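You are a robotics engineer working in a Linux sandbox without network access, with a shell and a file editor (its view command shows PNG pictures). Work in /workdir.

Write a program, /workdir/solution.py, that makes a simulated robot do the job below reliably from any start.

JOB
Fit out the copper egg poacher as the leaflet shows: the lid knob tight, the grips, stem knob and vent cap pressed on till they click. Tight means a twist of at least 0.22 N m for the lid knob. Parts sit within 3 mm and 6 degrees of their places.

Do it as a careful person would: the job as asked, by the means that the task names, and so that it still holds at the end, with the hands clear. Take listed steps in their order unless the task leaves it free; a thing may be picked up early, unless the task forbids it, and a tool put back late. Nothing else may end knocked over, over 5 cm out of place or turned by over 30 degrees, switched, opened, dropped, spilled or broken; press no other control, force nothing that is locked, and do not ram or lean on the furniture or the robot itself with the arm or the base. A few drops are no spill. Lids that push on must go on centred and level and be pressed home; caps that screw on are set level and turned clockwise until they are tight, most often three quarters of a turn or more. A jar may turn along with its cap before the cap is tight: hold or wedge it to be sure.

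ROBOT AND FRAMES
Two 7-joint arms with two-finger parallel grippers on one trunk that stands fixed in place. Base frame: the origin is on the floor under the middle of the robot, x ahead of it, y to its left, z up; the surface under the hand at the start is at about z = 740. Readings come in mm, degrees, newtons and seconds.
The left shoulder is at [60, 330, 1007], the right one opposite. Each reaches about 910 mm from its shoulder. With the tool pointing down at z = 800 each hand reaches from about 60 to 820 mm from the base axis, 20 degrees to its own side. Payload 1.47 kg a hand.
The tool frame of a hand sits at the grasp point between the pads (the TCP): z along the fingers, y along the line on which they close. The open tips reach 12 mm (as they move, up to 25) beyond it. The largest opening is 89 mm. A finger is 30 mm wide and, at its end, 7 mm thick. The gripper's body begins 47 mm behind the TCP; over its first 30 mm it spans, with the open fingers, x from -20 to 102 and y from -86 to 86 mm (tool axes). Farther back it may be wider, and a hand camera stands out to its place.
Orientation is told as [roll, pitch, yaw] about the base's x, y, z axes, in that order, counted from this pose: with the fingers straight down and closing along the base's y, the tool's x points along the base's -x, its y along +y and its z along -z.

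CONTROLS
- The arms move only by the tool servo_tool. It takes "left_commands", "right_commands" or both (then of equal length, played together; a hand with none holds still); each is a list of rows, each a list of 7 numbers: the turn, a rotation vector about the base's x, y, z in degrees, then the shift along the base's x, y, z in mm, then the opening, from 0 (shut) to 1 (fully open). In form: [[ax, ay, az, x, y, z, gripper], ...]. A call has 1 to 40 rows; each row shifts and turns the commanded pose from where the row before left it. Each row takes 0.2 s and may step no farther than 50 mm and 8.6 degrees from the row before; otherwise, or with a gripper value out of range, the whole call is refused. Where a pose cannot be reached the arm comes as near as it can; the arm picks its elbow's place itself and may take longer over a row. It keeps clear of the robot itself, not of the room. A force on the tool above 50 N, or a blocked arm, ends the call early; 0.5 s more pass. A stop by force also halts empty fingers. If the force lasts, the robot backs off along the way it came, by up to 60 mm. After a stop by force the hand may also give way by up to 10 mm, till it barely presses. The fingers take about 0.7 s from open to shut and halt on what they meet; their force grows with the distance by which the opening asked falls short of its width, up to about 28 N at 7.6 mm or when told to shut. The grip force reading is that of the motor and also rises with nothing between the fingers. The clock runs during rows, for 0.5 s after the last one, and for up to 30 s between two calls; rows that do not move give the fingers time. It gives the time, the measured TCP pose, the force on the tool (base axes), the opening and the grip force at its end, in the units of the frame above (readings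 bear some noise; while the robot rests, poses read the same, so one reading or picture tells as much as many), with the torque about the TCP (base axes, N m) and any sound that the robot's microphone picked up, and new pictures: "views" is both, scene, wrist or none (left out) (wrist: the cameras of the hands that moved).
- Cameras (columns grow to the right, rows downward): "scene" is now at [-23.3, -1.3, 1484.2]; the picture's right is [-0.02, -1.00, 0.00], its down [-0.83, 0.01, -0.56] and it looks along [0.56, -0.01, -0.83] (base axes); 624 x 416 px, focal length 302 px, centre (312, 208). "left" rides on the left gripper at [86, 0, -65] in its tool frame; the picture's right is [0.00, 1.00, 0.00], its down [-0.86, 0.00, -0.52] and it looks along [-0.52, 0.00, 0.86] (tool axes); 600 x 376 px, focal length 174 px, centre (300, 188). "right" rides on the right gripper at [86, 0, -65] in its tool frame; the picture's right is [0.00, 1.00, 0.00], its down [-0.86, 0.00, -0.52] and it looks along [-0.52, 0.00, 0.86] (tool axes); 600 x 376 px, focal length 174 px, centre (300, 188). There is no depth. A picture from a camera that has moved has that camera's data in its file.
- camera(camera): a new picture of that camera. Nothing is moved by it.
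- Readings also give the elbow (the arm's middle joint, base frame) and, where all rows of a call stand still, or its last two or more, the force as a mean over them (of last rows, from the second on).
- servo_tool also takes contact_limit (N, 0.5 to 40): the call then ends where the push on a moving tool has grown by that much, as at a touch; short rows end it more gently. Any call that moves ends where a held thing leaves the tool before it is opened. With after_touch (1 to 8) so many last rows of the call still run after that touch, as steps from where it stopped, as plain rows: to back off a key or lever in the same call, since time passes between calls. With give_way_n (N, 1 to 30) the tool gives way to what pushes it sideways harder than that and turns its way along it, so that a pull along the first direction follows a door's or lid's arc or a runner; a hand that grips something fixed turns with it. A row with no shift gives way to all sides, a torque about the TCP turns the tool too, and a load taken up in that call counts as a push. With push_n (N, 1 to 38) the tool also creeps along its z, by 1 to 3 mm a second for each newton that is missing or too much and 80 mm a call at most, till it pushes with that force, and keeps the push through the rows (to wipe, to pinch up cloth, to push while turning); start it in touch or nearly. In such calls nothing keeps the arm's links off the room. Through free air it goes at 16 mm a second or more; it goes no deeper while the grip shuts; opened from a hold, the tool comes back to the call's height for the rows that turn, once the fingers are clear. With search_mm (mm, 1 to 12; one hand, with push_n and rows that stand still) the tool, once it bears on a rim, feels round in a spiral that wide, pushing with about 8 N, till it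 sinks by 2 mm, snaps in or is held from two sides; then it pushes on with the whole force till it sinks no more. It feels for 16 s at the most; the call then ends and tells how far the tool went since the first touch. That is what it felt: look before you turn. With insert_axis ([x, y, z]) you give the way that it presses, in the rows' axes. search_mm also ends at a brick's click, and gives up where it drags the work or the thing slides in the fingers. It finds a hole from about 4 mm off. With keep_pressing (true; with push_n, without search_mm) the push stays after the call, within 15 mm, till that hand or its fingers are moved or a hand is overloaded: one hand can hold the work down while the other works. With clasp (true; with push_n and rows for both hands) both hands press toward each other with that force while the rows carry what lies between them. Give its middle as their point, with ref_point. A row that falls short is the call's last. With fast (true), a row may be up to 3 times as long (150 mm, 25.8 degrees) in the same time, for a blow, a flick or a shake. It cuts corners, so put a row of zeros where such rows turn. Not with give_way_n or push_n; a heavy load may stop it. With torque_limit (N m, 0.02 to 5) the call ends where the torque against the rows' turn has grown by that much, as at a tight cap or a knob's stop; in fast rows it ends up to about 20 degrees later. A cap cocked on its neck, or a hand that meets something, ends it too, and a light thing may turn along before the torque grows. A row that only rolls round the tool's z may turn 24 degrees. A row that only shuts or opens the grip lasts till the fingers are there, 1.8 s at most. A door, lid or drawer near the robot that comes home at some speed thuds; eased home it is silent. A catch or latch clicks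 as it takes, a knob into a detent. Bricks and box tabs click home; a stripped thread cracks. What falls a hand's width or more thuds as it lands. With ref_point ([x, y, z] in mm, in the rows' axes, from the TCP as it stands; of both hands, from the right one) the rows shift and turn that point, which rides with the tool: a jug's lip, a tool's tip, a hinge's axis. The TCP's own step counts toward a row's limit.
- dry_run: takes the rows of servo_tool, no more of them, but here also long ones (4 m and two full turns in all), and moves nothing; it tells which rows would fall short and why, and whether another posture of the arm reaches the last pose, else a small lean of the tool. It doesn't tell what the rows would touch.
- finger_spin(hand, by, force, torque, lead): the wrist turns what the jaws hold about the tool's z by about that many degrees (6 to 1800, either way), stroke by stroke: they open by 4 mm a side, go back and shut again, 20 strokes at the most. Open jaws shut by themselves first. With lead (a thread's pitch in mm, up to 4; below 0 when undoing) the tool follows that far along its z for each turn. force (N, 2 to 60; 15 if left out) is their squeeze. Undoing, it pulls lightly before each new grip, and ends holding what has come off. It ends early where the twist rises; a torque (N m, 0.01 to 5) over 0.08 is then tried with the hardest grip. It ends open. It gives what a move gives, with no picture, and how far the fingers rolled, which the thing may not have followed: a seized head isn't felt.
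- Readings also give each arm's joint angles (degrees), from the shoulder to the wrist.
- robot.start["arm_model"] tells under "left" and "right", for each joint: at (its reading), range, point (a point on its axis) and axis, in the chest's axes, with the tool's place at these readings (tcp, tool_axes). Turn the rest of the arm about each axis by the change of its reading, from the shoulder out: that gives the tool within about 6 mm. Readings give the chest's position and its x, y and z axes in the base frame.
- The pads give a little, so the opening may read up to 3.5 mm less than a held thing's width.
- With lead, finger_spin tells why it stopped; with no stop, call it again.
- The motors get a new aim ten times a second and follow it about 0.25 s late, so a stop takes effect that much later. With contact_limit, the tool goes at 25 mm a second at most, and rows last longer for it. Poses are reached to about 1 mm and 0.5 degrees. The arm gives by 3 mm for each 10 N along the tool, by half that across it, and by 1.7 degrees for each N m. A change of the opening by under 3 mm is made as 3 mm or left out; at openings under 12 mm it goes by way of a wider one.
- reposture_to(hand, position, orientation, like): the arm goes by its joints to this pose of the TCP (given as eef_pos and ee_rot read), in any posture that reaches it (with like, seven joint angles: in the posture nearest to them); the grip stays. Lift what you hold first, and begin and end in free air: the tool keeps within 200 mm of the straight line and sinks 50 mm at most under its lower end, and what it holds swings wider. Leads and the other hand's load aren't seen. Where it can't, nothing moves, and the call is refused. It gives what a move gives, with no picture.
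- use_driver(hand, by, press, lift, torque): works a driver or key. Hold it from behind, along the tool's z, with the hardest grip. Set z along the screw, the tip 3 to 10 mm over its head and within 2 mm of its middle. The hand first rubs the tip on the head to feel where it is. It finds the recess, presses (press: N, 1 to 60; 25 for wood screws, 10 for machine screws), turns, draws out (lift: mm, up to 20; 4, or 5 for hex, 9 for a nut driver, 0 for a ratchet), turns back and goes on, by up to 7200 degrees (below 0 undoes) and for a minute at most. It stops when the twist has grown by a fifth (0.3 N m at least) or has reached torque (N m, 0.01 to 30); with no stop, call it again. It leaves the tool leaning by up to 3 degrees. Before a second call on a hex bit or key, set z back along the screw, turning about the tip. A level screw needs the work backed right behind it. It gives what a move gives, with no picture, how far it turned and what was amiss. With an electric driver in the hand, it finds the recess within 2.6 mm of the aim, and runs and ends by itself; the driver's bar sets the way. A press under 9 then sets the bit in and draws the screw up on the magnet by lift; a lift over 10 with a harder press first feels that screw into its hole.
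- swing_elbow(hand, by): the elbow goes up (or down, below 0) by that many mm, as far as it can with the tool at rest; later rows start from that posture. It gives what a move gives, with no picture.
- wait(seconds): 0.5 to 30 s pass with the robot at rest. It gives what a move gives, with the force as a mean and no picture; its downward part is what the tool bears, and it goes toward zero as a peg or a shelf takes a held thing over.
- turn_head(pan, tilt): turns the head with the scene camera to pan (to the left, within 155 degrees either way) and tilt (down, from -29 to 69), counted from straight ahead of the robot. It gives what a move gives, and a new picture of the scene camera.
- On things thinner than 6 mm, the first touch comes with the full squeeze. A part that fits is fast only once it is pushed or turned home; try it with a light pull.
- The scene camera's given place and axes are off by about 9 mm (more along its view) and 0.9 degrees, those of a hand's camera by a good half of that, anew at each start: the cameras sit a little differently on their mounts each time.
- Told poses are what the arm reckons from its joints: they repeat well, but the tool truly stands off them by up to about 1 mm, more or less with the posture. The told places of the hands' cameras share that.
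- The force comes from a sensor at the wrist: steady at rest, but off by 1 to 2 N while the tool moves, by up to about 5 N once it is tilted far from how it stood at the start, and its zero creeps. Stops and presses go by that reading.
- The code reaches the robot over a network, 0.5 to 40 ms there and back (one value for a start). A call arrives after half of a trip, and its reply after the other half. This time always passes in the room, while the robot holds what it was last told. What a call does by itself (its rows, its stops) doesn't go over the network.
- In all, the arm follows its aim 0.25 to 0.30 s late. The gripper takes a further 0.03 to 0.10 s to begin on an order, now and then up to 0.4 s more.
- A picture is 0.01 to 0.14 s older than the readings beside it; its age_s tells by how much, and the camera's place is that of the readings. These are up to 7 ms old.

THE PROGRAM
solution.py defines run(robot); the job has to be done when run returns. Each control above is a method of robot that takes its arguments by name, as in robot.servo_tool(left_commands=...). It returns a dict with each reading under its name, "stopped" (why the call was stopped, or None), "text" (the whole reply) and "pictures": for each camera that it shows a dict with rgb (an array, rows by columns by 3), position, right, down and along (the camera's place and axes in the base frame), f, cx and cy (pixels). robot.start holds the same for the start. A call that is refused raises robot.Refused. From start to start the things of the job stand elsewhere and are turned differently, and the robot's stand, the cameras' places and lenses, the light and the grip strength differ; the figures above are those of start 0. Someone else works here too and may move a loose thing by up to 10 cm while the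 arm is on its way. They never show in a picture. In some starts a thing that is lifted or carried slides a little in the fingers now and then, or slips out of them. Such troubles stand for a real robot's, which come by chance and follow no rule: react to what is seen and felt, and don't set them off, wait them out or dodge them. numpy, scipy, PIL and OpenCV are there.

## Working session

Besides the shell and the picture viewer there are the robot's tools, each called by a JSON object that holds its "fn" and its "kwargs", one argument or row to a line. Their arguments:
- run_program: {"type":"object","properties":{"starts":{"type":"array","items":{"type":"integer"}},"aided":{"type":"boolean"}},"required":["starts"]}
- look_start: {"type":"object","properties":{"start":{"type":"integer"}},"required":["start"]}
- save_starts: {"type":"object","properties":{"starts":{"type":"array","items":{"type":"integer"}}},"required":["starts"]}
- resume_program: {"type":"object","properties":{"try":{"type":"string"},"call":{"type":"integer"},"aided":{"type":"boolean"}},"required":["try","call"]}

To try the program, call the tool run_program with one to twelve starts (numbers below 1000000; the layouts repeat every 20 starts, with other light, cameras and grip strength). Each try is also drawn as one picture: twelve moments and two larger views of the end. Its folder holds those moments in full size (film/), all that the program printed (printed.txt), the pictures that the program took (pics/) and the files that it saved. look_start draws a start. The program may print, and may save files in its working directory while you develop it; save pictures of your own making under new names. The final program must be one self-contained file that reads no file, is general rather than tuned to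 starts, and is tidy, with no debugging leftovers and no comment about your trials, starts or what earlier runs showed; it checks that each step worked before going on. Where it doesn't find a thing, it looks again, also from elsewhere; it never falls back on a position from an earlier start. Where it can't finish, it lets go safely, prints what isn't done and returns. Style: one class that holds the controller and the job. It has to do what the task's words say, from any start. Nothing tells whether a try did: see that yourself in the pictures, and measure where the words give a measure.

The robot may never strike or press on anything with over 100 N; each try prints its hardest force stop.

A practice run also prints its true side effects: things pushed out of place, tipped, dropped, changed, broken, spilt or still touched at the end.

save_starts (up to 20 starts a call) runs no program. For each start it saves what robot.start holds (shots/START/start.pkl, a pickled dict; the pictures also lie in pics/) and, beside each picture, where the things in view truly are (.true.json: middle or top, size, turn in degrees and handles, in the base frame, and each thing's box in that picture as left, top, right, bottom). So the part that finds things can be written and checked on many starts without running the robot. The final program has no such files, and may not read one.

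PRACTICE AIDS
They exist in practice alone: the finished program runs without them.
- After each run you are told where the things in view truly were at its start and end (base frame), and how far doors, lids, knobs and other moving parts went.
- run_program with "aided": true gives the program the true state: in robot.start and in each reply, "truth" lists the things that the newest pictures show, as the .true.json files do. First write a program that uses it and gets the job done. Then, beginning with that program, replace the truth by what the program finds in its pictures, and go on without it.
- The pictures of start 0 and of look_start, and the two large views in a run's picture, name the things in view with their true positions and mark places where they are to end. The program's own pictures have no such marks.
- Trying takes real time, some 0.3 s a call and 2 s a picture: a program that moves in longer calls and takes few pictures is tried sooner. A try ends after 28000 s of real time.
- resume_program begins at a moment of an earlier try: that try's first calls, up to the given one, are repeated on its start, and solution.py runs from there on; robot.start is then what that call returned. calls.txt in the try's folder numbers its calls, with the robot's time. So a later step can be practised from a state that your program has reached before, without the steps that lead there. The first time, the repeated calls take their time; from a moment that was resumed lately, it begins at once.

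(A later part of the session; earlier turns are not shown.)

```bash
cd /workdir; cat src/50_work.py
```

```text
    # ---------------------------------------------------------- taking and leaving

    def examine(self, grasp):
        """Measures a part from close by, just before it is taken; tells whether it is where it was."""
        hand, thing = grasp.hand, grasp.thing
        self.make_way_for(hand)
        if not standing(thing) or raised(thing.pose):
            return True
        self.set_opening(hand, grasp.opening)
        with shunning(grasp):
            views = self.look(hand, top_of(thing), grasp.yaw)
        before = thing.pose
        pose, score = self.locate(views, thing.kind, before, align=True)
        if score > 0.5:
            thing.pose = pose
        self.review(views)
        if score <= 0.5:
            self.forget(thing, before)
            return False
        thing.pose = pose
        return apart(pose, before) < 12

    def close_on(self, grasp):
        """Lowers the open fingers round something and shuts them; tells whether they have it."""
        hand = grasp.hand
        self.set_opening(hand, grasp.opening)
        self.travel(hand, grasp.over, grasp.yaw, grasp.lean)
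        if not self.feel_to(hand, grasp.place) or np.linalg.norm(self.tcp(hand) - grasp.place) < 2.5:
            self.set_opening(hand, 0.0)
            if abs(self.width(hand) - grasp.width) < grasp.slack:
                return True
            self.set_opening(hand, grasp.opening)
        self.servo(hand, grasp.over - self.tcp(hand))
        return False

    def take(self, grasp):
        """Grips a part, and notes how it sits in the fingers."""
        hand, thing = grasp.hand, grasp.thing
        with shunning(grasp):
            taken = self.close_on(grasp)
        if not taken:
            self.forget(thing, thing.pose)
            raise RuntimeError(f"the {hand} hand missed the {thing.kind.name}")
        load = self.held[hand] = held_as(grasp, self.tcp(hand))
        load.width, load.turn = self.width(hand), thing.pose[3] - self.yaw(hand)
        if thing.kind is GRIP:
            load.turn -= wrap(load.turn, 90)

    def let_go(self, hand, pose, spread):
        """Takes the push off a part, opens the fingers and draws them clear of it."""
        load, self.held[hand] = self.held[hand], None
        load.thing.pose = pose
        self.opening[hand] = max(load.width, load.grasp.width) + spread
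        self.servo(hand, 0.25 * self.push(hand) * (self.push(hand) > 5) * UP, rest=3)
        tops = [top_of(thing)[2] for thing in self.things if apart(thing.pose, pose) < 100]
        self.servo(hand, (max(tops) + 40 - self.tcp(hand)[2]) * UP)

    def set_down(self, landing, trusted=True):
        """Puts a part on the table; unless it is sure to stand there, it is then to be looked for."""
        hand, load = landing.hand, self.held[landing.hand]
        level = standing(load.thing)
        self.carry(hand, landing.place + 15 * UP, landing.yaw, landing.lean)
        self.feel_to(hand, landing.place - (2 if level else 6) * UP)
        self.let_go(hand, landing.pose, 14)
        if not (level and trusted):
            self.forget(load.thing, landing.pose)

    def release(self, hand):
        """Lets go of what a hand holds: on its thread, or else lowered onto whatever is under it."""
        load = self.held[hand]
        if load is not None and load.engaged:
            self.let_go(hand, load.thing.pose, 10)
        elif load is not None:
            self.feel_to(hand, np.r_[self.aim[hand][:2], TABLE])
            self.let_go(hand, np.r_[self.tcp(hand) + self.axes(hand) @ load.offset, 0], 10)
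            self.forget(load.thing, load.thing.pose)

    def put_away(self, hand):
        """Gets rid of a part that a hand still holds after a setback."""
        load = self.held[hand]
        if load is not None and not load.engaged:
            landing = self.landing(hand, load, self.stance(hand))
            if landing is not None:
                self.set_down(landing, trusted=False)
        self.release(hand)

    def shift(self, things, keep_out=None):
        """Stands one of these parts where it is easier to take, or out of the way; tells whether there is a way."""
        onward = keep_out is None and standing(things[0])
        plan = self.plan_shift(things, SIDES, keep_out, onward)
        if plan is None:
            return False
        grasp = plan[0]
        if self.examine(grasp):
            if standing(grasp.thing):
                plan = self.plan_shift([grasp.thing], [grasp.hand], keep_out, onward)
            if plan is not None:
                self.take(plan[0])
                self.set_down(plan[1])
        return True

    def drag(self, thing, goal):
        """Drags a part toward a place under shut fingertips; tells whether there is a way."""
        touch = self.plan_drag(thing, goal)
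        if touch is not None:
            hand = touch.hand
            self.make_way_for(hand)
            self.set_opening(hand, 0.0)
            self.travel(hand, touch.over, touch.yaw)
            if self.feel_to(hand, touch.place - 6 * UP):
                self.servo(hand, (goal - middle_of(thing)) * [1, 1, 0], stride=3, push_n=3)
            self.servo(hand, (touch.over - self.tcp(hand)) * UP)
            self.forget(thing, goal)
        return touch is not None

    def make_room(self, thing):
        """Moves away what keeps the fingers from a part."""
        middle, pan = middle_of(thing), self.fitted(PAN)[0]

        def gap(other):
            return gaps_to(posts_of(other), middle * [1, 1, 0]).min()

        if apart(middle, pan.pose) < PAN_BORE:
            removable = self.fitted(CUP) or ([] if self.fitted(STEM_KNOB) else self.fitted(RACK))
            if removable and not self.fitted(LID):
                self.unfit(min(removable, key=gap))
                return
            if apart(middle, pan.pose) > 12 and self.drag(thing, pan.pose[:3]):
                return
        else:
            for other in sorted([pan, *without(self.loose(), thing)], key=gap):
                if gap(other) < thing.kind.spot[3] + 60 and (
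                        self.slide_pan(thing) if other is pan else self.shift([other], np.array([[*middle, 110]]))):
                    return
        self.forget(thing, middle)
        raise RuntimeError(f"no hand can get hold of the {thing.kind.name}")

    # --------------------------------------------------------------- the poacher

    def sight_poacher(self, views):
        """Measures where the poacher stands; tells whether it is about where it was."""
        anchor = self.anchor()
        pose, score = self.fit(views, self.outlines(anchor), anchor.pose, (7, 3, 1.5, 1.5), align=True)
        if score > 0.4:
            self.relocate_poacher(pose)
        return score > 0.4

    def find_poacher(self, hand, yaw=None, at=None):
        """Looks at the poacher with an empty hand, and for it if it has moved; gives the pictures."""
        for wider in (False, False, True, False):
            self.make_way_for(hand)
            top = top_of(self.anchor())
            views = self.look(hand, top if at is None else np.r_[at[:2], top[2]],
                              self.fitted(PAN)[0].pose[3] + 90 if yaw is None else yaw)
            found = self.sight_poacher(views)
            self.review(views)
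            if found:
                return views
            yaw = at = None
            if wider:
                self.survey()
        raise RuntimeError("the poacher isn't where it was")

    def slide_pan(self, away_from=None):
        """Slides the pan by a lug to a handy place, or first clears its way; tells whether there is a way."""
        plan = self.plan_slide(away_from)
        if plan is None or plan.in_way:
            return plan is not None and self.shift(plan.in_way, keep_out=plan.swept)
        hand, pan = plan.hand, self.fitted(PAN)[0]
        self.set_opening(hand, plan.width + 14)
        self.find_poacher(hand)
        if apart(pan.pose, plan.poses[0]) > 6:
            return True
        start = within(pan.pose, plan.local)
        if not self.close_on(Record(hand=hand, width=plan.width, slack=3, opening=plan.width + 14, place=start[:3],
                                    over=start[:3] + 40 * UP, yaw=start[3], lean=PLUMB)):
            raise RuntimeError(f"the {hand} hand missed the pan's lug")
        path = [within(pose + pan.pose - plan.poses[0], plan.local) for pose in plan.poses]
        for move in np.diff(path, axis=0):
            if self.servo(hand, move[:3], move[3], stride=5, contact_limit=20):
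                break
        self.relocate(pan, within(np.r_[self.tcp(hand)[:2], start[2], self.yaw(hand)], relative(plan.local, np.zeros(4))))
        self.set_opening(hand, plan.width + 14)
        self.servo(hand, 45 * UP)
        self.find_poacher(hand)
        if away_from is not None:
            self.forget(away_from, away_from.pose)
        return True

    # ------------------------------------------------------------------- fitting

    def lower_in(self, hand, task, plan):
        """Brings a part over its place, sees that the poacher is still there, and lowers the part in."""
        load, anchor = self.held[hand], self.anchor()
        goal = within(self.fitted(task.base)[0].pose, plan.place)
        if task.fixing and raised(load.thing.pose):
            return self.tcp(hand) + (goal[2] - load.thing.pose[2]) * UP
        yaw = plan.yaw + (wrap(goal[3] - load.turn - plan.yaw, task.kind.period) if task.kind.period else 0)
        seat = goal[:3] - tool_axes(yaw) @ load.offset
        self.carry(hand, seat + (task.entry + 10) * UP, yaw)
        pose, score = self.fit([self.snap(hand)], self.outlines(anchor), anchor.pose, (5, 2, 1.5))
        if score < 0.2 or apart(within(pose, relative(anchor.pose, goal)), goal) > 4:
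            raise RuntimeError("the poacher isn't where it was")
        self.slip_in(hand, seat + task.rest * UP)
        return seat

    def slip_in(self, hand, home):
        """Lowers a part until it rests; where it lands on an edge, it tries close by, and then feels round."""
        def is_in():
            return self.tcp(hand)[2] < home[2] + 3.5

        for offset in np.vstack([np.zeros(3), rings((1.1, 0), count=6), np.zeros(3)]):
            if self.now["stopped"]:
                self.servo(hand, (home + offset - self.aim[hand]) * [1, 1, 0] + 4 * UP)
            self.feel_to(hand, home + offset - 2.5 * UP)
            if is_in():
                return
        for _ in range(2):
            self.servo(hand, rest=2, push_n=8, search_mm=3)
            if not is_in():
                self.feel_to(hand, np.r_[self.aim[hand][:2], home[2] - 2.5])
            if is_in():
                return
        raise RuntimeError(f"the {self.held[hand].thing.kind.name} doesn't go in")

    def press_home(self, hand):
        """Pushes harder and harder until a click is heard; without one, a light pull tells whether it holds."""
        load = self.held[hand]
        for force in range(11, 30, 3):
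            if not load.clicked:
                self.servo(hand, rest=3, push_n=force)
        if not load.clicked:
            self.servo(hand, 0.3 * self.push(hand) * UP, rest=2)
            if not self.feel_to(hand, self.tcp(hand) + 8 * UP):
                raise RuntimeError(f"the {load.thing.kind.name} doesn't click")
            self.servo(hand, rest=3, push_n=4)

    def grip_anew(self, hand, place):
        """Opens the fingers on the knob, turns the hand back and shuts them; gives the twist read while open."""
        load, self.held[hand] = self.held[hand], None
        try:
            self.opening[hand] = FULL_OPEN
            self.servo(hand, 0.3 * max(self.push(hand), 0) * UP, rest=2)
            self.swing(hand, self.posture(hand, place, bearing(place - self.arms[hand].point[0]) - 25))
            idle = self.twist(hand)
            self.set_opening(hand, 0.0)
            return idle
        finally:
            self.held[hand] = load

    def tighten(self, hand, idle, push):
        """Turns the knob on in small steps while a push holds the lid still; tells whether it got tight."""
        self.servo(hand, rest=3, push_n=push, keep_pressing=True)
        turned = 0.0
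        while self.twist(hand) - idle < TIGHT and turned < 32:
            turn = np.clip(45 * (TIGHT + idle - self.twist(hand)), 1.5, 6)
            self.servo(hand, turn=-turn, rest=1, push_n=push, keep_pressing=True)
            turned += turn
        return self.twist(hand) - idle >= TIGHT

    def screw_home(self, hand, seat):
        """Turns the knob down its thread stroke by stroke, until it is tight."""
        load, place, push = self.held[hand], self.tcp(hand), 15
        load.engaged, load.thing.pose = True, np.r_[place + self.axes(hand) @ load.offset, 0]
        for _ in range(12):
            roll = self.joints(hand)[6]
            stopped = self.servo(hand, turn=-min(310, 160 + SIDES[hand] * roll), push_n=6, torque_limit=0.12)
            place[2] = max(seat[2], place[2] - PITCH * abs(self.joints(hand)[6] - roll) / 360)
            idle = self.grip_anew(hand, place)
            if stopped:
                if self.tighten(hand, idle, push):
                    return
                push = min(push + 3, 24)
                self.grip_anew(hand, place)
        raise RuntimeError("the lid knob doesn't get tight")

    def judge(self, views, part):
        """The pose of a part that merely rests in its place, and what is wrong with it, if anything."""
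        base, what, pose = part.base, part.kind, part.pose
        if what is LID:
            found, score = self.fit(views, self.outlines(base)[1:], self.find_turn(views, PAN, base.pose), (6, 3, 2))
            if score > 0.4:
                base.pose = np.r_[found[:3], base.pose[3] + wrap(found[3] - base.pose[3], 180)]
            pose = pose if self.fitted(VENT_CAP) else self.find_turn(views, what, pose)
        carrier, turns = what in (RACK, LID), range(-42, 43, 6) if what is RACK else [0]
        pose, score = max((self.fit(views, self.outlines(part), pose + [0, 0, 0, turn], (3, 2, 1.5), (1, 1, 0, carrier))
                           for turn in turns), key=lambda fit: fit[1])
        if what is CUP:
            pose = self.find_tab(views, pose)
        error = relative(within(base.pose, part.place), pose)
        shift, turn = math.hypot(*error[:2]), abs(wrap(error[3], what.period)) if what.period else 0
        if score > 0.36 and carrier:
            part.local = relative(base.pose, pose)
            self.relocate(part, pose)
        if score <= 0.36 or shift > 3.5:
            return pose, "astray"
        if carrier:
            return pose, "out of true" if shift > 1.5 or turn > 2.5 else None
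        return pose, "turned" if turn > 3.6 else None

    def true_up(self, hand, part, handle):
        """Eases the rack or the lid by its handle back to the middle of its play, and into line."""
        goal = within(part.base.pose, part.place)
        grasp = min(self.grasps(hand, handle, handle.pose), key=lambda grasp: grasp.cost, default=None)
        if grasp is not None and self.close_on(grasp):
            shift, turn = (goal - part.pose)[:3] * [1, 1, 0], wrap(goal[3] - part.pose[3], part.kind.period)
            self.servo(hand, shift + 1.5 * UP, turn, pace=2, rest=1)
            self.servo(hand, -1.5 * UP)
            self.set_opening(hand, grasp.opening)
            self.servo(hand, 45 * UP)
            self.relocate(part, goal)

    def inspect(self, hand, views, part):
        """Tells whether a part sits well; one that a second look faults too is trued up, or counts as loose."""
        pose, fault = self.judge(views, part)
        borne = self.borne_by(part)
        handles = [other for other in borne if other.kind in (STEM_KNOB, LID_KNOB)] if borne else [part]
        for tries_left in (2, 1, 0):
            if not (fault and handles):
                break
            pose, fault = self.judge(self.look(hand, top_of(handles[0]), self.yaw(hand) + 45, 4), part)
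            if fault == "out of true" and tries_left:
                self.true_up(hand, part, handles[0])
            elif fault in ("astray", "turned") and not borne and self.refits < 10:
                print(f"the {part.kind.name} is {fault}")
                part.base, part.pose, self.refits = None, pose, self.refits + 1
                if fault == "astray":
                    self.forget(part, pose)
                return False
        return True

    def fit_part(self, task, plan):
        """Takes one part of a step to its place, fixes it there and checks it."""
        hand, part, base = plan.grasp.hand, plan.grasp.thing, self.fitted(task.base)[0]
        views = self.find_poacher(hand, plan.yaw, within(base.pose, plan.place))
        beneath = self.fitted(RACK) + self.fitted(CUP) if task.kind is LID else [base] * (base.kind is not PAN)
        if not all(self.inspect(hand, views, each) for each in beneath) or not self.examine(plan.grasp):
            return
        plan = self.plan(task, [part], [hand])
        if plan is None:
            return
        self.take(plan.grasp)
        seat = self.lower_in(hand, task, plan)
        if task.fixing == "press":
            self.press_home(hand)
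        elif task.fixing == "screw":
            self.screw_home(hand, seat)
        part.base, part.place, part.local, part.shapes = base, plan.place, plan.place, task.seated
        self.let_go(hand, within(base.pose, plan.place), 10)
        views = self.find_poacher(hand, plan.yaw, part.pose)
        if task.kind is not GRIP:
            self.inspect(hand, views, base if task.fixing else part)

    # ------------------------------------------------------------------- the job

    def undone(self):
        return [task for task in STEPS if len(self.fitted(task.kind)) < task.kind.count]

    def advance(self):
        """Does the next thing that needs doing."""
        task = self.undone()[0]
        holding = [hand for hand in SIDES if self.held[hand] is not None]
        astray = without(self.loose(), *filter(standing, self.loose()))
        parts = [part for part in self.loose(task.kind) if raised(part.pose)] or self.loose(task.kind)
        if holding:
            self.put_away(holding[0])
        elif self.shaken and not any(each.kind in (LID, RACK) for each in astray + self.lost):
            self.shaken, hand = False, self.nearest_hand(self.anchor().pose)
            self.set_opening(hand, FULL_OPEN)
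            self.find_poacher(hand)
        elif astray:
            self.shift(astray) or self.make_room(astray[0])
        elif self.lost:
            self.seek(self.lost.pop())
        elif not (parts and self.fitted(PAN)):
            self.survey()
            if self.fitted(PAN):
                self.lost.append(loss_of(task.kind))
        elif self.handy(self.fitted(PAN)[0].pose) or not self.slide_pan():
            plan = self.plan(task, parts)
            if plan is not None:
                self.fit_part(task, plan)
            elif raised(parts[0].pose):
                self.unfit(parts[0])
            else:
                self.shift(parts) or self.make_room(parts[0])

    def finish(self):
        """Empties the hands, takes them away, and tells what isn't done."""
        for hand, action in itertools.product(SIDES, (self.put_away, self.release, self.park)):
            try:
                action(hand)
            except (RuntimeError, self.robot.Refused) as trouble:
                print(f"while clearing the hands: {trouble}")
        missing = [f"{task.kind.count - len(self.fitted(task.kind))} x {task.kind.name}" for task in self.undone()]
        print("not fitted: " + ", ".join(missing) if missing else "the poacher is fitted out")

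    def work(self):
        """Goes on until all is fitted, or until many tries in a row have brought no part further."""
        most, tries = 0, 0
        while self.undone() and tries < 40 and self.setbacks < 8:
            try:
                self.advance()
            except (RuntimeError, self.robot.Refused) as trouble:
                print(f"setback: {trouble}")
                self.setbacks, self.shaken = self.setbacks + 1, self.anchor() is not None
            tries += 1
            if len(self.assembly()) > most:
                most, tries, self.setbacks = len(self.assembly()), 0, 0
        self.finish()


def run(robot):
    PoacherJob(robot).work()
```

```bash
cd /workdir; cat src/30_survey.py
```

```text
    # ----------------------------------------------------------------- detection

    def on_table(self, points, inset=0.0):
        offset = points[..., :2] - self.table.centre
        return np.all(np.abs(offset @ self.table.axes.T) < self.table.half - inset, -1)

    @staticmethod
    def overlap(thing, place):
        posts = posts_of(thing)
        return bool(np.any(np.hypot(*(posts[:, :2] - place[:2]).T) < posts[:, 3] + 4))

    def spots(self, view, what, level):
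        """Places where a patch of a thing's colour and size stands alone against the table."""
        height, *radii = what.spot
        cell = radii[-1] / 7
        reach = np.abs(self.table.axes.T) @ self.table.half + radii[-1]
        low, high = self.table.centre - reach, self.table.centre + reach
        if view.camera in SIDES:
            span = 1.3 * (view.origin[2] - TABLE) + 60
            low, high = np.maximum(low, view.origin[:2] - span), np.minimum(high, view.origin[:2] + span)
        columns, rows = (np.arange(a, max(b, a + 20 * cell), cell) for a, b in zip(low, high))
        origin, axes = self.lens(view)
        lens = np.array([[view.f, 0, view.centre[0]], [0, view.f, view.centre[1]], [0, 0, 1]])
        plane = np.c_[[cell, 0, 0], [0, cell, 0], np.r_[low, level + height] - origin]
        plan = cv2.warpPerspective(view.colours[what.colour] * view.open, lens @ axes @ plane,
                                   (len(columns), len(rows)), flags=cv2.INTER_LINEAR | cv2.WARP_INVERSE_MAP)
        distance = cell * np.hypot(*np.mgrid[-7:8, -7:8])
        inner, outer = ((distance >= a) & (distance <= b) for a, b in (radii[:2], radii[2:]))
        score = cv2.GaussianBlur(cv2.filter2D(plan, -1, inner / inner.sum() - outer / outer.sum()), (0, 0), 0.7)
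        peaks = np.argwhere((score > 0.3) & (score == cv2.dilate(score, np.ones((7, 7), np.uint8))))
        found = []
        for row, column in sorted(peaks.tolist(), key=lambda peak: -score[peak[0], peak[1]]):
            place = np.array([columns[column], rows[row], level, 0.0])
            pixels, seen = self.pixels(view, placed(rings((radii[2], height), (radii[3], height), count=24), place))
            if (self.on_table(place, 5) and seen.mean() > 0.55 and (place[:3] - origin) @ axes[2] > 0
                    and self.sample(view.colours["table"], pixels[seen]).mean() > 0.35):
                found.append(place)
        return found[:what.count + 5]

    def detect(self, view, kinds=KINDS, known=(), level=TABLE):
        """Sightings of the things that a picture shows, other than the known ones."""
        found = []
        for what in kinds:
            for spot in self.spots(view, what, level):
                if any(self.overlap(other, spot) for other in (*known, *(f for f in found if f.score > 0.75))):
                    continue
                inside = self.project(view, placed(rings((what.spot[2] * 0.8, what.spot[0]), count=24), spot))
                darker, lighter = np.percentile(self.sample(view.colours["light"], inside), [25, 75])
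                if what.colour == "black" and darker > -0.35 or what is CUP and lighter < -0.5:
                    continue
                pose, score = self.locate([view], what, spot, lift=True)
                if score > 0.55 and apart(pose, spot) < what.spot[2] + 8 and abs(pose[2] - level) < 30:
                    eye, middle = self.lens(view)[0], pose[:3] + what.spot[0] * UP
                    ray = (middle - eye) / (middle - eye)[2]
                    found.append(Record(kind=what, score=score, view=view, apparent=pose,
                                        pose=pose + np.r_[ray * (level - pose[2]), 0]))
        return self.sift(sorted(found, key=lambda seen: -seen.score - seen.kind.spot[2] / 400))

    def sift(self, candidates, known=()):
        """Leaves out each thing that would share its room with a known or an earlier one."""
        kept = []
        for thing in candidates:
            if not any(self.overlap(other, thing.pose) or self.overlap(thing, other.pose) for other in (*known, *kept)):
                kept.append(thing)
        return kept

    def gather(self, sightings, known=()):
        """Makes things of the sightings that agree, the best attested first."""
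        things = []
        for seen in sorted(sightings, key=lambda seen: -seen.score):
            same = [thing for thing in things if thing.kind is seen.kind and apart(thing.pose, seen.pose) < 36]
            if not same:
                same = [loose_thing(seen.kind, seen.pose.copy())]
                things += same
            thing = min(same, key=lambda thing: apart(thing.pose, seen.pose))
            thing.sightings.append(seen)
            thing.pose[:2] = np.mean([seen.pose[:2] for seen in thing.sightings], 0)
        things.sort(key=lambda thing: -sum((seen.score - 0.4) ** 2 for seen in thing.sightings))
        return self.sift(things, known)

    def find_table(self, view):
        """The table's top, as the rectangle round the largest patch of its colour."""
        patch = cv2.morphologyEx(((view.colours["table"] > 0.5) & (view.colours["light"] > -0.6)).astype(np.uint8),
                                 cv2.MORPH_OPEN, np.ones((7, 7), np.uint8))
        contour = max(cv2.findContours(patch, cv2.RETR_EXTERNAL, cv2.CHAIN_APPROX_SIMPLE)[0], key=cv2.contourArea)
        centre, size, angle = cv2.minAreaRect(self.under(view, contour[:, 0])[:, :2].astype(np.float32))
        self.table = Record(centre=np.array(centre), half=np.array(size) / 2,
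                            axes=np.array([heading(angle)[:2], heading(angle + 90)[:2]]))

    def find_leaflet(self, view):
        """The middle of the leaflet's foot, and the way that it leans."""
        shares = np.linspace(0, 1, 10, endpoint=False)[:, None, None]
        border = (SHEET + shares * (np.roll(SHEET, -1, 0) - SHEET)).reshape(-1, 3) - SHEET.mean(0)
        white = cv2.GaussianBlur(view.colours["white"], (0, 0), 2)
        feet = box(range(350, 1150, 14), range(-500, 500, 16), [TABLE])
        feet = feet[self.on_table(feet)]
        tries = []
        for yaw in range(-40, 41, 5):
            inner, outer = (self.project(view, feet[:, None] + placed(SHEET.mean(0) + scale * border, [0, 0, 0, yaw]))
                            for scale in (0.92, 1.1))
            score = (self.sample(white, inner) - self.sample(white, outer)).mean(1)
            tries.append((score.max(), yaw, score.argmax()))
        score, yaw, foot = max(tries)
        if score > 0.3:
            self.leaflet, _ = self.fit([view], [outline("white", SHEET)], np.r_[feet[foot], yaw], (6, 4, 2))

    def calibrate(self, camera, things, things_move):
        """Finds how a camera sits on its mount, from the things that its pictures show."""
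        places = np.array([thing.pose * [1, 1, 1, 0] for thing in things])
        sightings = [(k, thing.kind.body or thing.kind.marks, seen)
                     for k, thing in enumerate(things) for seen in thing.sightings]
        poses = [seen.apparent for _, _, seen in sightings]

        def moved(change):
            shifts = things_move * np.pad(change[6:].reshape(-1, 2), ((0, 0), (0, 2)))
            return [places[k] + shifts[k] + [0, 0, 0, seen.apparent[3]] for k, _, seen in sightings], shifts

        for scale in (2.0, 0.6, 0.3, 0.3):
            matches = [self.match(seen.view, shapes, pose, 1.5 if scale > 1 else 2.5)
                       for (_, shapes, seen), pose in zip(sightings, poses)]
            change, left = best_change(
                lambda change: np.concatenate([self.misfit(match, pose, change[:6])
                                               for match, pose in zip(matches, moved(change)[0])]),
                [0.1] * 3 + [1.0] * 3 + [0.02] * 2 * len(things), scale)
            poses, shifts = moved(change)
            self.mounts[camera], places = self.mounts[camera] + change[:6], places + shifts
        return np.median(np.abs(left))

    # ---------------------------------------------------------------- the layout

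    def loose(self, what=None):
        """The parts that lie about."""
        return [thing for thing in self.things if thing.base is None and thing.kind is not PAN
                and (what is None or thing.kind is what)]

    def fitted(self, what):
        return [thing for thing in self.things if thing.kind is what and (thing.base is not None or what is PAN)]

    def assembly(self):
        return without(self.things, *self.loose())

    def anchor(self):
        """What shows best where the poacher stands: its lid once that is on, else the pan."""
        return next(iter(self.fitted(LID) + self.fitted(PAN)), None)

    def borne_by(self, thing):
        return [part for part in self.things if part.base is thing]

    def outlines(self, thing):
        """The outlines of a thing that show; parts that are fitted off its middle take the place of what they hide."""
        parts = [part for part in self.borne_by(thing) if part.place[:2].any()]
        return ([shape for shape in thing.shapes if all(apart(shape.points.mean(0), part.local) > 15 for part in parts)]
                + [outline(shape.colour, placed(shape.points, part.local), shape.hole)
                   for part in parts for shape in part.shapes])

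    def forget(self, thing, near):
        """Strikes a part off the layout; it is to be looked for near a place or a pose."""
        self.things = without(self.things, thing)
        self.lost.append(loss_of(thing.kind, near))

    @staticmethod
    def unfit(part):
        """Marks a part that rests in the poacher as one to be taken out."""
        part.base, part.pose = None, np.pad(part.pose, (0, 2))

    def relocate(self, thing, pose):
        """Notes a thing's new pose; what is fitted to it goes along."""
        thing.pose = pose
        for part in self.borne_by(thing):
            self.relocate(part, within(pose, part.local))

    def relocate_poacher(self, pose):
        """Notes the anchor's new pose for the whole poacher, and for what rests in it."""
        anchor, pan = self.anchor(), self.fitted(PAN)[0]
        if anchor is pan:
            pose = np.r_[pose[:3], pan.pose[3] + wrap(pose[3] - pan.pose[3], 180)]
        for part in filter(standing, self.loose()):
            if raised(part.pose):
                part.pose = within(pose, relative(anchor.pose, part.pose))
        self.relocate(pan, within(pose, relative(anchor.pose, pan.pose)))

    def in_sight(self, views, thing):
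        """The views that show a thing from near by."""
        points = placed(rings((thing.kind.spot[2], thing.kind.spot[0]), count=12), thing.pose)
        return [view for view in views if self.pixels(view, points)[1].mean() > 0.7
                and apart(view.origin, thing.pose) < 1.2 * (view.origin[2] - TABLE) + 40]

    def review(self, views):
        """Brings the layout up to date with some pictures; gives the things that aren't where they were."""
        anchor = self.anchor()
        on_table = [thing for thing in self.loose() if standing(thing) and not raised(thing.pose)]
        missed, confirmed = [], []
        for thing in on_table + [anchor] * (anchor is not None):
            showing = self.in_sight(views, thing)
            if showing:
                pose, score = self.fit(showing, self.outlines(thing), thing.pose)
                (confirmed if score > 0.45 else missed).append(thing)
                if score > 0.45 and len(showing) > 1 and thing is not anchor:
                    thing.pose = pose
        if not without([anchor], *missed):
            level = anchor.pose[2]
            for new in self.gather([seen for view in views for seen in self.detect(view, [anchor.kind], level=level)]):
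                pose, score = self.locate([seen.view for seen in new.sightings], anchor.kind, new.pose)
                if score > 0.5:
                    self.relocate_poacher(pose)
                    break
        known = without(self.things, *without(missed, anchor))
        kinds = without(KINDS, *(loss.kind for loss in self.lost))
        for new in self.gather([seen for view in views for seen in self.detect(view, kinds, known)], known):
            new.pose, score = self.locate([seen.view for seen in new.sightings], new.kind, new.pose)
            if score < (0.5 if len(new.sightings) > 1 else 0.7):
                continue
            if sum(thing.kind is new.kind for thing in self.things) == new.kind.count:
                doubtful = without([thing for thing in on_table if thing.kind is new.kind], *confirmed)
                if not doubtful or len(new.sightings) == 1 and len(without(doubtful, *missed)) == len(doubtful):
                    continue
                gone = min(doubtful, key=lambda thing: apart(thing.pose, new.pose) + 200 * len(without([thing], *missed)))
                self.things, on_table = without(self.things, gone), without(on_table, gone)
            new.sightings = []
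            self.things.append(new)
            confirmed.append(new)
        return missed

    def tour(self, hand, middle):
        """Pictures of a hand's half of the table and of its middle, from all sides."""
        side, shoulder, views = SIDES[hand], self.arms[hand].point[0], []
        for offset, height, turns in (((-70, 290 * side), 1000, (-135, -45, 45, 135)), ((-30, 0), 930, (120, 0, -120))):
            azimuth = bearing(middle + offset - shoulder[:2])
            place = shoulder + np.clip(apart(middle + offset, shoulder), 300, 640) * heading(azimuth)
            for turn in turns:
                self.travel(hand, np.r_[place[:2], height], azimuth + 180 + side * turn)
                views.append(self.snap(hand))
        return views

    def survey(self):
        """Looks over the whole table with all cameras, and calibrates those that aren't yet."""
        for hand in SIDES:
            self.park(hand)
        scene = self.snap("scene")
        self.find_table(scene)
        self.find_leaflet(scene)
        sightings = self.detect(scene)
        middle = next((seen.pose[:2] for seen in sightings if seen.kind is PAN), self.table.centre - [80, 0])
        for hand in SIDES:
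            self.set_opening(hand, FULL_OPEN)
            views = self.tour(hand, middle)
            self.park(hand)
            if not self.mounts[hand].any():
                things = self.gather([seen for view in views for seen in self.detect(view) if seen.score > 0.65])
                things = [thing for thing in things if len(thing.sightings) > 1]
                if not things:
                    raise RuntimeError(f"the {hand} hand's camera shows nothing of the poacher")
                self.calibrate(hand, things, things_move=True)
            self.things = without(self.things, *without(self.review(views), self.anchor()))
        if not self.mounts["scene"].any():
            for thing in self.things:
                thing.sightings = [seen for seen in sightings if seen.kind is thing.kind and seen.score > 0.65
                                   and apart(seen.pose, thing.pose) < 50][:1]
            self.calibrate("scene", [thing for thing in self.things if thing.sightings], things_move=False)
            self.find_table(scene)
            self.find_leaflet(scene)

    def stands(self, hand, target, last_yaw):
        """Sets of poses from which a hand's camera looks at a point from near by, the nearest sets first."""
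        shoulder = self.arms[hand].point[0]
        for aside, above in itertools.product((0, 40, 80), range(75, 200, 20)):
            stands = []
            for turn in range(0, 360, 30):
                yaw, reach = last_yaw + turn, apart(target, shoulder)
                reach = np.clip(reach + np.clip((NEAREST + FARTHEST) / 2 - reach, -aside, aside), NEAREST, FARTHEST)
                place = np.r_[(shoulder + reach * heading(bearing(target - shoulder)))[:2], target[2] + above]
                ray = (target - place + 86 * heading(yaw)) / (above + 65)
                joints = self.posture(hand, place, yaw, roll_limit=170)
                if (joints is not None and -0.05 < ray @ heading(yaw) < 0.8 and abs(ray @ heading(yaw + 90)) < 0.8
                        and self.clearance(hand, joints) > 14):
                    stands.append(Record(place=place, yaw=yaw, ray=ray, roll=joints[6], detour=abs(wrap(turn)),
                                         cost=above / 400 + aside / 150))
            yield stands
            if len(stands) > 8:
                return

    def look(self, hand, target, last_yaw=0.0, count=2):
        """Pictures of a point from sides as far apart as can be."""
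        def merit(chosen):
            spread = min(np.linalg.norm(a.ray - b.ray) for a, b in itertools.combinations(chosen, 2))
            return spread - chosen[0].cost - min(stand.detour for stand in chosen) / 600

        choices = [chosen for stands in self.stands(hand, target, last_yaw)
                   for chosen in itertools.combinations(stands, min(count, max(len(stands), 2)))]
        if not choices:
            raise RuntimeError(f"the {hand} hand can't get a look at {np.round(target)}")
        chosen = sorted(max(choices, key=merit), key=lambda stand: stand.roll)
        views = []
        for stand in chosen[::1 if chosen[0].detour > chosen[-1].detour else -1]:
            self.travel(hand, stand.place, stand.yaw)
            views.append(self.snap(hand))
        return views
```

```bash
cd /workdir; cat src/35_hunt.py
```

```text
    # -------------------------------------------------------------- fallen parts

    def unexplained(self, view, colour):
        """How much of a colour each pixel shows that neither the leaflet nor a known thing accounts for."""
        pixels = np.moveaxis(np.indices(view.open.shape)[::-1], 0, -1)
        mask = view.open * self.on_table(self.under(view, pixels), 6)
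        pieces = [placed(shape.points, thing.pose) for thing in self.things for shape in thing.kind.solid
                  if colour in (shape.colour, thing.kind.colour)]
        if self.leaflet is not None:
            pieces.append(placed(SHEET, self.leaflet))
        origin, axes = self.lens(view)
        for piece in pieces:
            if ((piece - origin) @ axes[2]).max() > 20:
                hull = cv2.convexHull(np.clip(self.project(view, piece), -9999, 9999).astype(np.int32))
                cv2.fillConvexPoly(mask, hull, 0)
                cv2.polylines(mask, [hull], True, 0, 3)
        return view.colours[colour] * mask

    def leads(self, views, what):
        """Places on the table or on the poacher where pictures agree on a stray patch of a part's colour."""
        size, colour = what.spot[2], what.solid[what is LID].colour
        cell = np.clip(size / 2, 4, 12)
        points = box(np.arange(100, 1000, cell), np.arange(-750, 750, cell), TABLE + np.arange(6, size + 14, cell))
        for pan in self.fitted(PAN):
            around = np.arange(-140, 140, cell)
            points = np.vstack([points, pan.pose[:3] + box(around, around, np.arange(6, 110, cell))])
        points = points[self.on_table(points)]
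        votes, voters = np.zeros(len(points)), np.full(len(points), 1.5)
        for view in views:
            pixels, seen = self.pixels(view, points)
            blur = 0.45 * size * view.f / (view.origin[2] - TABLE + 20)
            stray = self.unexplained(view, colour)
            patch = (cv2.GaussianBlur(stray - 0.3 * view.colours["table"], (0, 0), blur)
                     - 0.7 * cv2.GaussianBlur(stray, (0, 0), 3 * blur))
            votes[seen] += self.sample(patch, pixels[seen])
            voters += seen
        votes, found = votes / voters - (points[:, 2] - TABLE) / 5000, []
        while len(found) < 4 and votes.max() > 0.01:
            found.append(np.r_[points[votes.argmax()], votes.max()])
            votes[np.linalg.norm(points - found[-1][:3], axis=1) < size + 16] = 0
        return found

    def edge_evidence(self, view, shapes, centres, turns, blur):
        """How well a picture's edges bear out each of many guesses of a part's middle and axes."""
        origin, axes = self.lens(view)
        blur = max(0.8, blur * view.f / np.linalg.norm(centres[0] - origin))
        middles, turned = ((centres - origin) @ axes.T).astype(np.float32), (axes @ turns).astype(np.float32)
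        ways = rings((1, 0), count=16)[:, :2].astype(np.float32)
        slopes, total, length = {}, 0.0, 0.0
        for colour in {"light", *(shape.colour for shape in shapes if shape.colour)}:
            down, right = np.gradient(cv2.GaussianBlur(view.colours[colour].astype(np.float32), (0, 0), blur))
            slopes[colour] = (right + 1j * down) * np.float32(2.5 * blur) * view.open
        steps = slopes["light"] ** 2 / (np.abs(slopes["light"]) ** 2 + 0.08 ** 2)
        for shape in shapes:
            local = turned @ shape.points[::3 if len(shape.points) > 24 else 1].T.astype(np.float32) + middles[..., None]
            corners = view.f * local[:, :2] / np.maximum(local[:, 2:], 1)
            corners = np.take_along_axis(corners[:, 0] + 1j * corners[:, 1], (ways @ corners).argmax(2), 1)
            sides = np.roll(corners, -1, 1) - corners
            lengths = np.abs(sides) + 1e-6
            against = 1j * sides.conj() / lengths
            for share in (0.2, 0.8):
                pixels = corners + share * sides
                at = tuple(np.clip(part + centre + 0.5, 0, size - 1).astype(int) for part, centre, size
                           in zip((pixels.imag, pixels.real), view.centre[::-1], view.open.shape))
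                edge = 0.35 * (steps[at] * against ** 2).real
                if shape.colour:
                    edge += np.clip((slopes[shape.colour][at] * against).real * (1 if shape.hole else -1), -0.2, 0.7)
                total, length = total + (edge * lengths).sum(1), length + lengths.sum(1)
        return total / length

    def guesses(self, views, what, lead):
        """Breeds guesses of how a part lies near a place; gives the best unlike ones, with each view's evidence."""
        chance, pivot, size = np.random.default_rng(0), what.spot[0] * UP, what.spot[2]
        shapes = [outline(shape.colour, shape.points - pivot, shape.hole) for shape in what.solid]
        extremes, flat = np.vstack([shape.points[::3] for shape in shapes]), what in (RACK, LID)
        others = np.array([UP] + [placed(pivot, thing.pose) for thing in self.things if thing.kind is what])

        def jolts(count, angle):
            return Rotation.from_rotvec(chance.normal(0, math.radians(angle), (count, 3))).as_matrix()

        def twists(count):
            return Rotation.from_rotvec(chance.uniform(0, 2 * math.pi, (count, 1)) * UP).as_matrix()

        count = 16000 if size > 20 else 4000
        centres = lead + chance.normal(0, min(0.35 * size, 16), (count, 3))
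        turns = jolts(count, 18 if flat else 120) @ twists(count)
        for quota, spread in zip(np.geomspace(5, 25, 11), np.geomspace(min(0.12 * size, 6), 0.03 * min(size, 25), 11)):
            evidence = np.array([self.edge_evidence(view, shapes, centres, turns, spread) for view in views])
            sunk = TABLE - 1.5 - centres[:, 2] - (turns[:, 2] @ extremes.T).min(1)
            taken = np.linalg.norm(centres[:, None] - others, axis=2).min(1) < 0.8 * size
            order = np.argsort(np.maximum(sunk, 0) / 50 + taken - evidence.mean(0))[:1500]
            ways = (turns[order, :, 2] * (8 if flat else 1.8)).round() @ [1, 50, 2500]
            ranks = np.tril(ways[:, None] == ways).sum(1)
            found = [(tilted_pose(centres[k] - turns[k] @ pivot, turns[k]), evidence[:, k])
                     for k in order[ranks == 1][:6]]
            best = order[ranks <= quota][:200]
            parents = np.r_[best, np.repeat(best, 8)]
            centres, turns, children = centres[parents], turns[parents], len(parents) - len(best)
            centres[-children:] += chance.normal(0, 0.9 * spread, (children, 3))
            turns[-children:] = jolts(children, 60 * spread / size) @ turns[-children:]
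            turns[-children::4] = turns[-children::4] @ twists(children // 4)
        return found

    def settle(self, views, what, pose):
        """Fits a part's model, turned freely, to its edges."""
        axes, pivot = attitude(pose), what.spot[0] * UP
        shapes = [outline(None if what.colour == "grey" else shape.colour, (shape.points - pivot) @ axes.T, shape.hole)
                  for shape in what.solid]
        found, score = self.fit(views, shapes, np.r_[placed(pivot, pose), 0, 0, 0], (2.5, 2, 1.5, 1.5), [1] * 6)
        axes = attitude(found) @ axes
        pose = tilted_pose(found[:3] - axes @ pivot, axes)
        if what is CUP:
            pose = self.find_tab(views, pose)
        elif what is LID:
            pose[3] = self.find_turn(views, what, pose)[3]
        return pose, score

    def bore_evidence(self, views, what, pose):
        """Above zero where pictures show dark holes in what would be a part's underside, below where they don't."""
        total = 0.0
        for view, bore in itertools.product(views, what.bores):
            ray = view.origin - pose[:3]
            facing = -attitude(pose)[:, 2] @ ray / np.linalg.norm(ray)
            hole, face = (self.project(view, placed(rings((radius, 0), at=bore, count=12), pose)) for radius in (1, 5.5))
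            if facing > 0.3 and self.shown(view.open, face).all():
                contrast = np.median(self.sample(view.colours["light"], face)) - self.sample(view.colours["light"], hole).mean()
                total += facing * (min(contrast, 0.5) - 0.15)
        return total

    def identify(self, views, what, lead, expected=UP):
        """The pose of a part that lies any way near a place, and the share of its outline that bears it out.

        Where a part on its side looks alike from both ends, it is taken to point the way that was expected.
        """
        found, pivot = [], what.spot[0] * UP
        for pose, evidence in self.guesses(views, what, lead):
            showing = [view for view, share in zip(views, evidence) if share >= 0.4 * evidence.max()] or views
            found.append((*self.settle(showing, what, pose), evidence.mean(), showing))
        pose, score, evidence, showing = max(found, key=lambda each: each[1] + 2 * each[2])
        goals = [goal for goal in self.goals(STEP_OF[what.name]) if apart(goal, lead) < what.spot[4]]
        for guess in [np.r_[placed(pivot, pose) - pivot, 0], *goals]:
            level = self.settle(showing, what, np.pad(self.locate(showing, what, guess, lift=True)[0], (0, 2)))
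            if level[1] > score + 0.1:
                pose, score = level
        axis = attitude(pose)[:, 2]
        flipped = tilted_pose(placed(what.solid[0].points[:, 2].max() * UP, pose), attitude(pose) * [-1, 1, -1])
        if what.bores and abs(axis[2]) < 0.5 and abs(axis @ expected) > 0.7:
            reverse = axis @ expected < 0
        elif what.bores:
            reverse = self.bore_evidence(showing, what, flipped) > self.bore_evidence(showing, what, pose)
        else:
            reverse = what is COLLAR and axis[2] < 0
        return self.settle(showing, what, flipped)[0] if reverse else pose, score

    def nearest_hand(self, place):
        """The hand that has a place most nearly in the middle of its reach."""
        return min(SIDES, key=lambda hand: abs(apart(place, self.arms[hand].point[0]) - (NEAREST + FARTHEST) / 2))

    def look_about(self, target, count):
        hand = self.nearest_hand(target)
        self.make_way_for(hand)
        self.set_opening(hand, FULL_OPEN)
        return self.look(hand, target, 50.0 * self.setbacks, count)

    def found_at(self, what, pose):
        """A part that was found; it stands if it is level on the table, or in a place that awaits it."""
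        task = STEP_OF[what.name]
        if tilt_of(pose) < 7 and abs(pose[2] - TABLE) < 3.5:
            return loose_thing(what, np.r_[pose[:2], TABLE, pose[3]])
        if tilt_of(pose) < 7 and task is self.undone()[0]:
            for goal in self.goals(task):
                if apart(pose, goal) < 3 and abs(pose[2] - goal[2] - task.rest) < 3.5:
                    return loose_thing(what, np.r_[pose[:2], goal[2] + task.rest, pose[3]])
        return loose_thing(what, pose)

    def follow_up(self, loss, views):
        """Looks closely wherever some pictures suggest that a lost part lies; tells whether it was found."""
        what, size = loss.kind, loss.kind.spot[2]
        leads, found = self.leads(views, what), []
        if what is RACK:
            leads.insert(sum(lead[3] > 0.08 for lead in leads), self.fitted(PAN)[0].pose[:3] + 55 * UP)
        self.suspects = [np.r_[lead[:2], lead[2] + 0.7 * size, size + 10] for lead in leads]
        for lead in leads:
            try:
                close_views = self.look_about(lead[:3] + 0.7 * size * UP, 6)
            except (RuntimeError, self.robot.Refused) as trouble:
                print(f"while looking for the {what.name}: {trouble}")
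                continue
            pose, score = self.identify(close_views, what, lead[:3], loss.axis)
            part = self.found_at(what, pose)
            found.append((part, score + 0.1 * (standing(part) and raised(part.pose))))
            if found[-1][1] > 0.62:
                break
        self.suspects = []
        part, score = max(found, key=lambda each: each[1], default=(None, 0))
        if score > 0.52:
            self.things.append(part)
        return score > 0.52

    def seek(self, loss):
        """Looks for a part that may lie any way up: round a place, all over the table, and under the rack."""
        what, pan = loss.kind, self.fitted(PAN)[0]
        if sum(thing.kind is what for thing in self.things) == what.count:
            return
        if loss.near is not None and self.follow_up(loss, self.look_about(np.r_[loss.near[:2], TABLE + 90], 4)):
            return
        near = pan.pose if loss.near is None else loss.near
        for hand in sorted(SIDES, key=lambda hand: apart(near, self.arms[hand].point[0])):
            self.make_way_for(hand)
            self.set_opening(hand, FULL_OPEN)
            if self.follow_up(loss, self.tour(hand, pan.pose[:2])):
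                return
        if what is not STEM_KNOB or not self.fitted(RACK):
            raise RuntimeError(f"the {what.name} is nowhere to be seen")
        self.unfit(self.fitted(RACK)[0])
        self.lost.append(loss_of(what, pan.pose))
```

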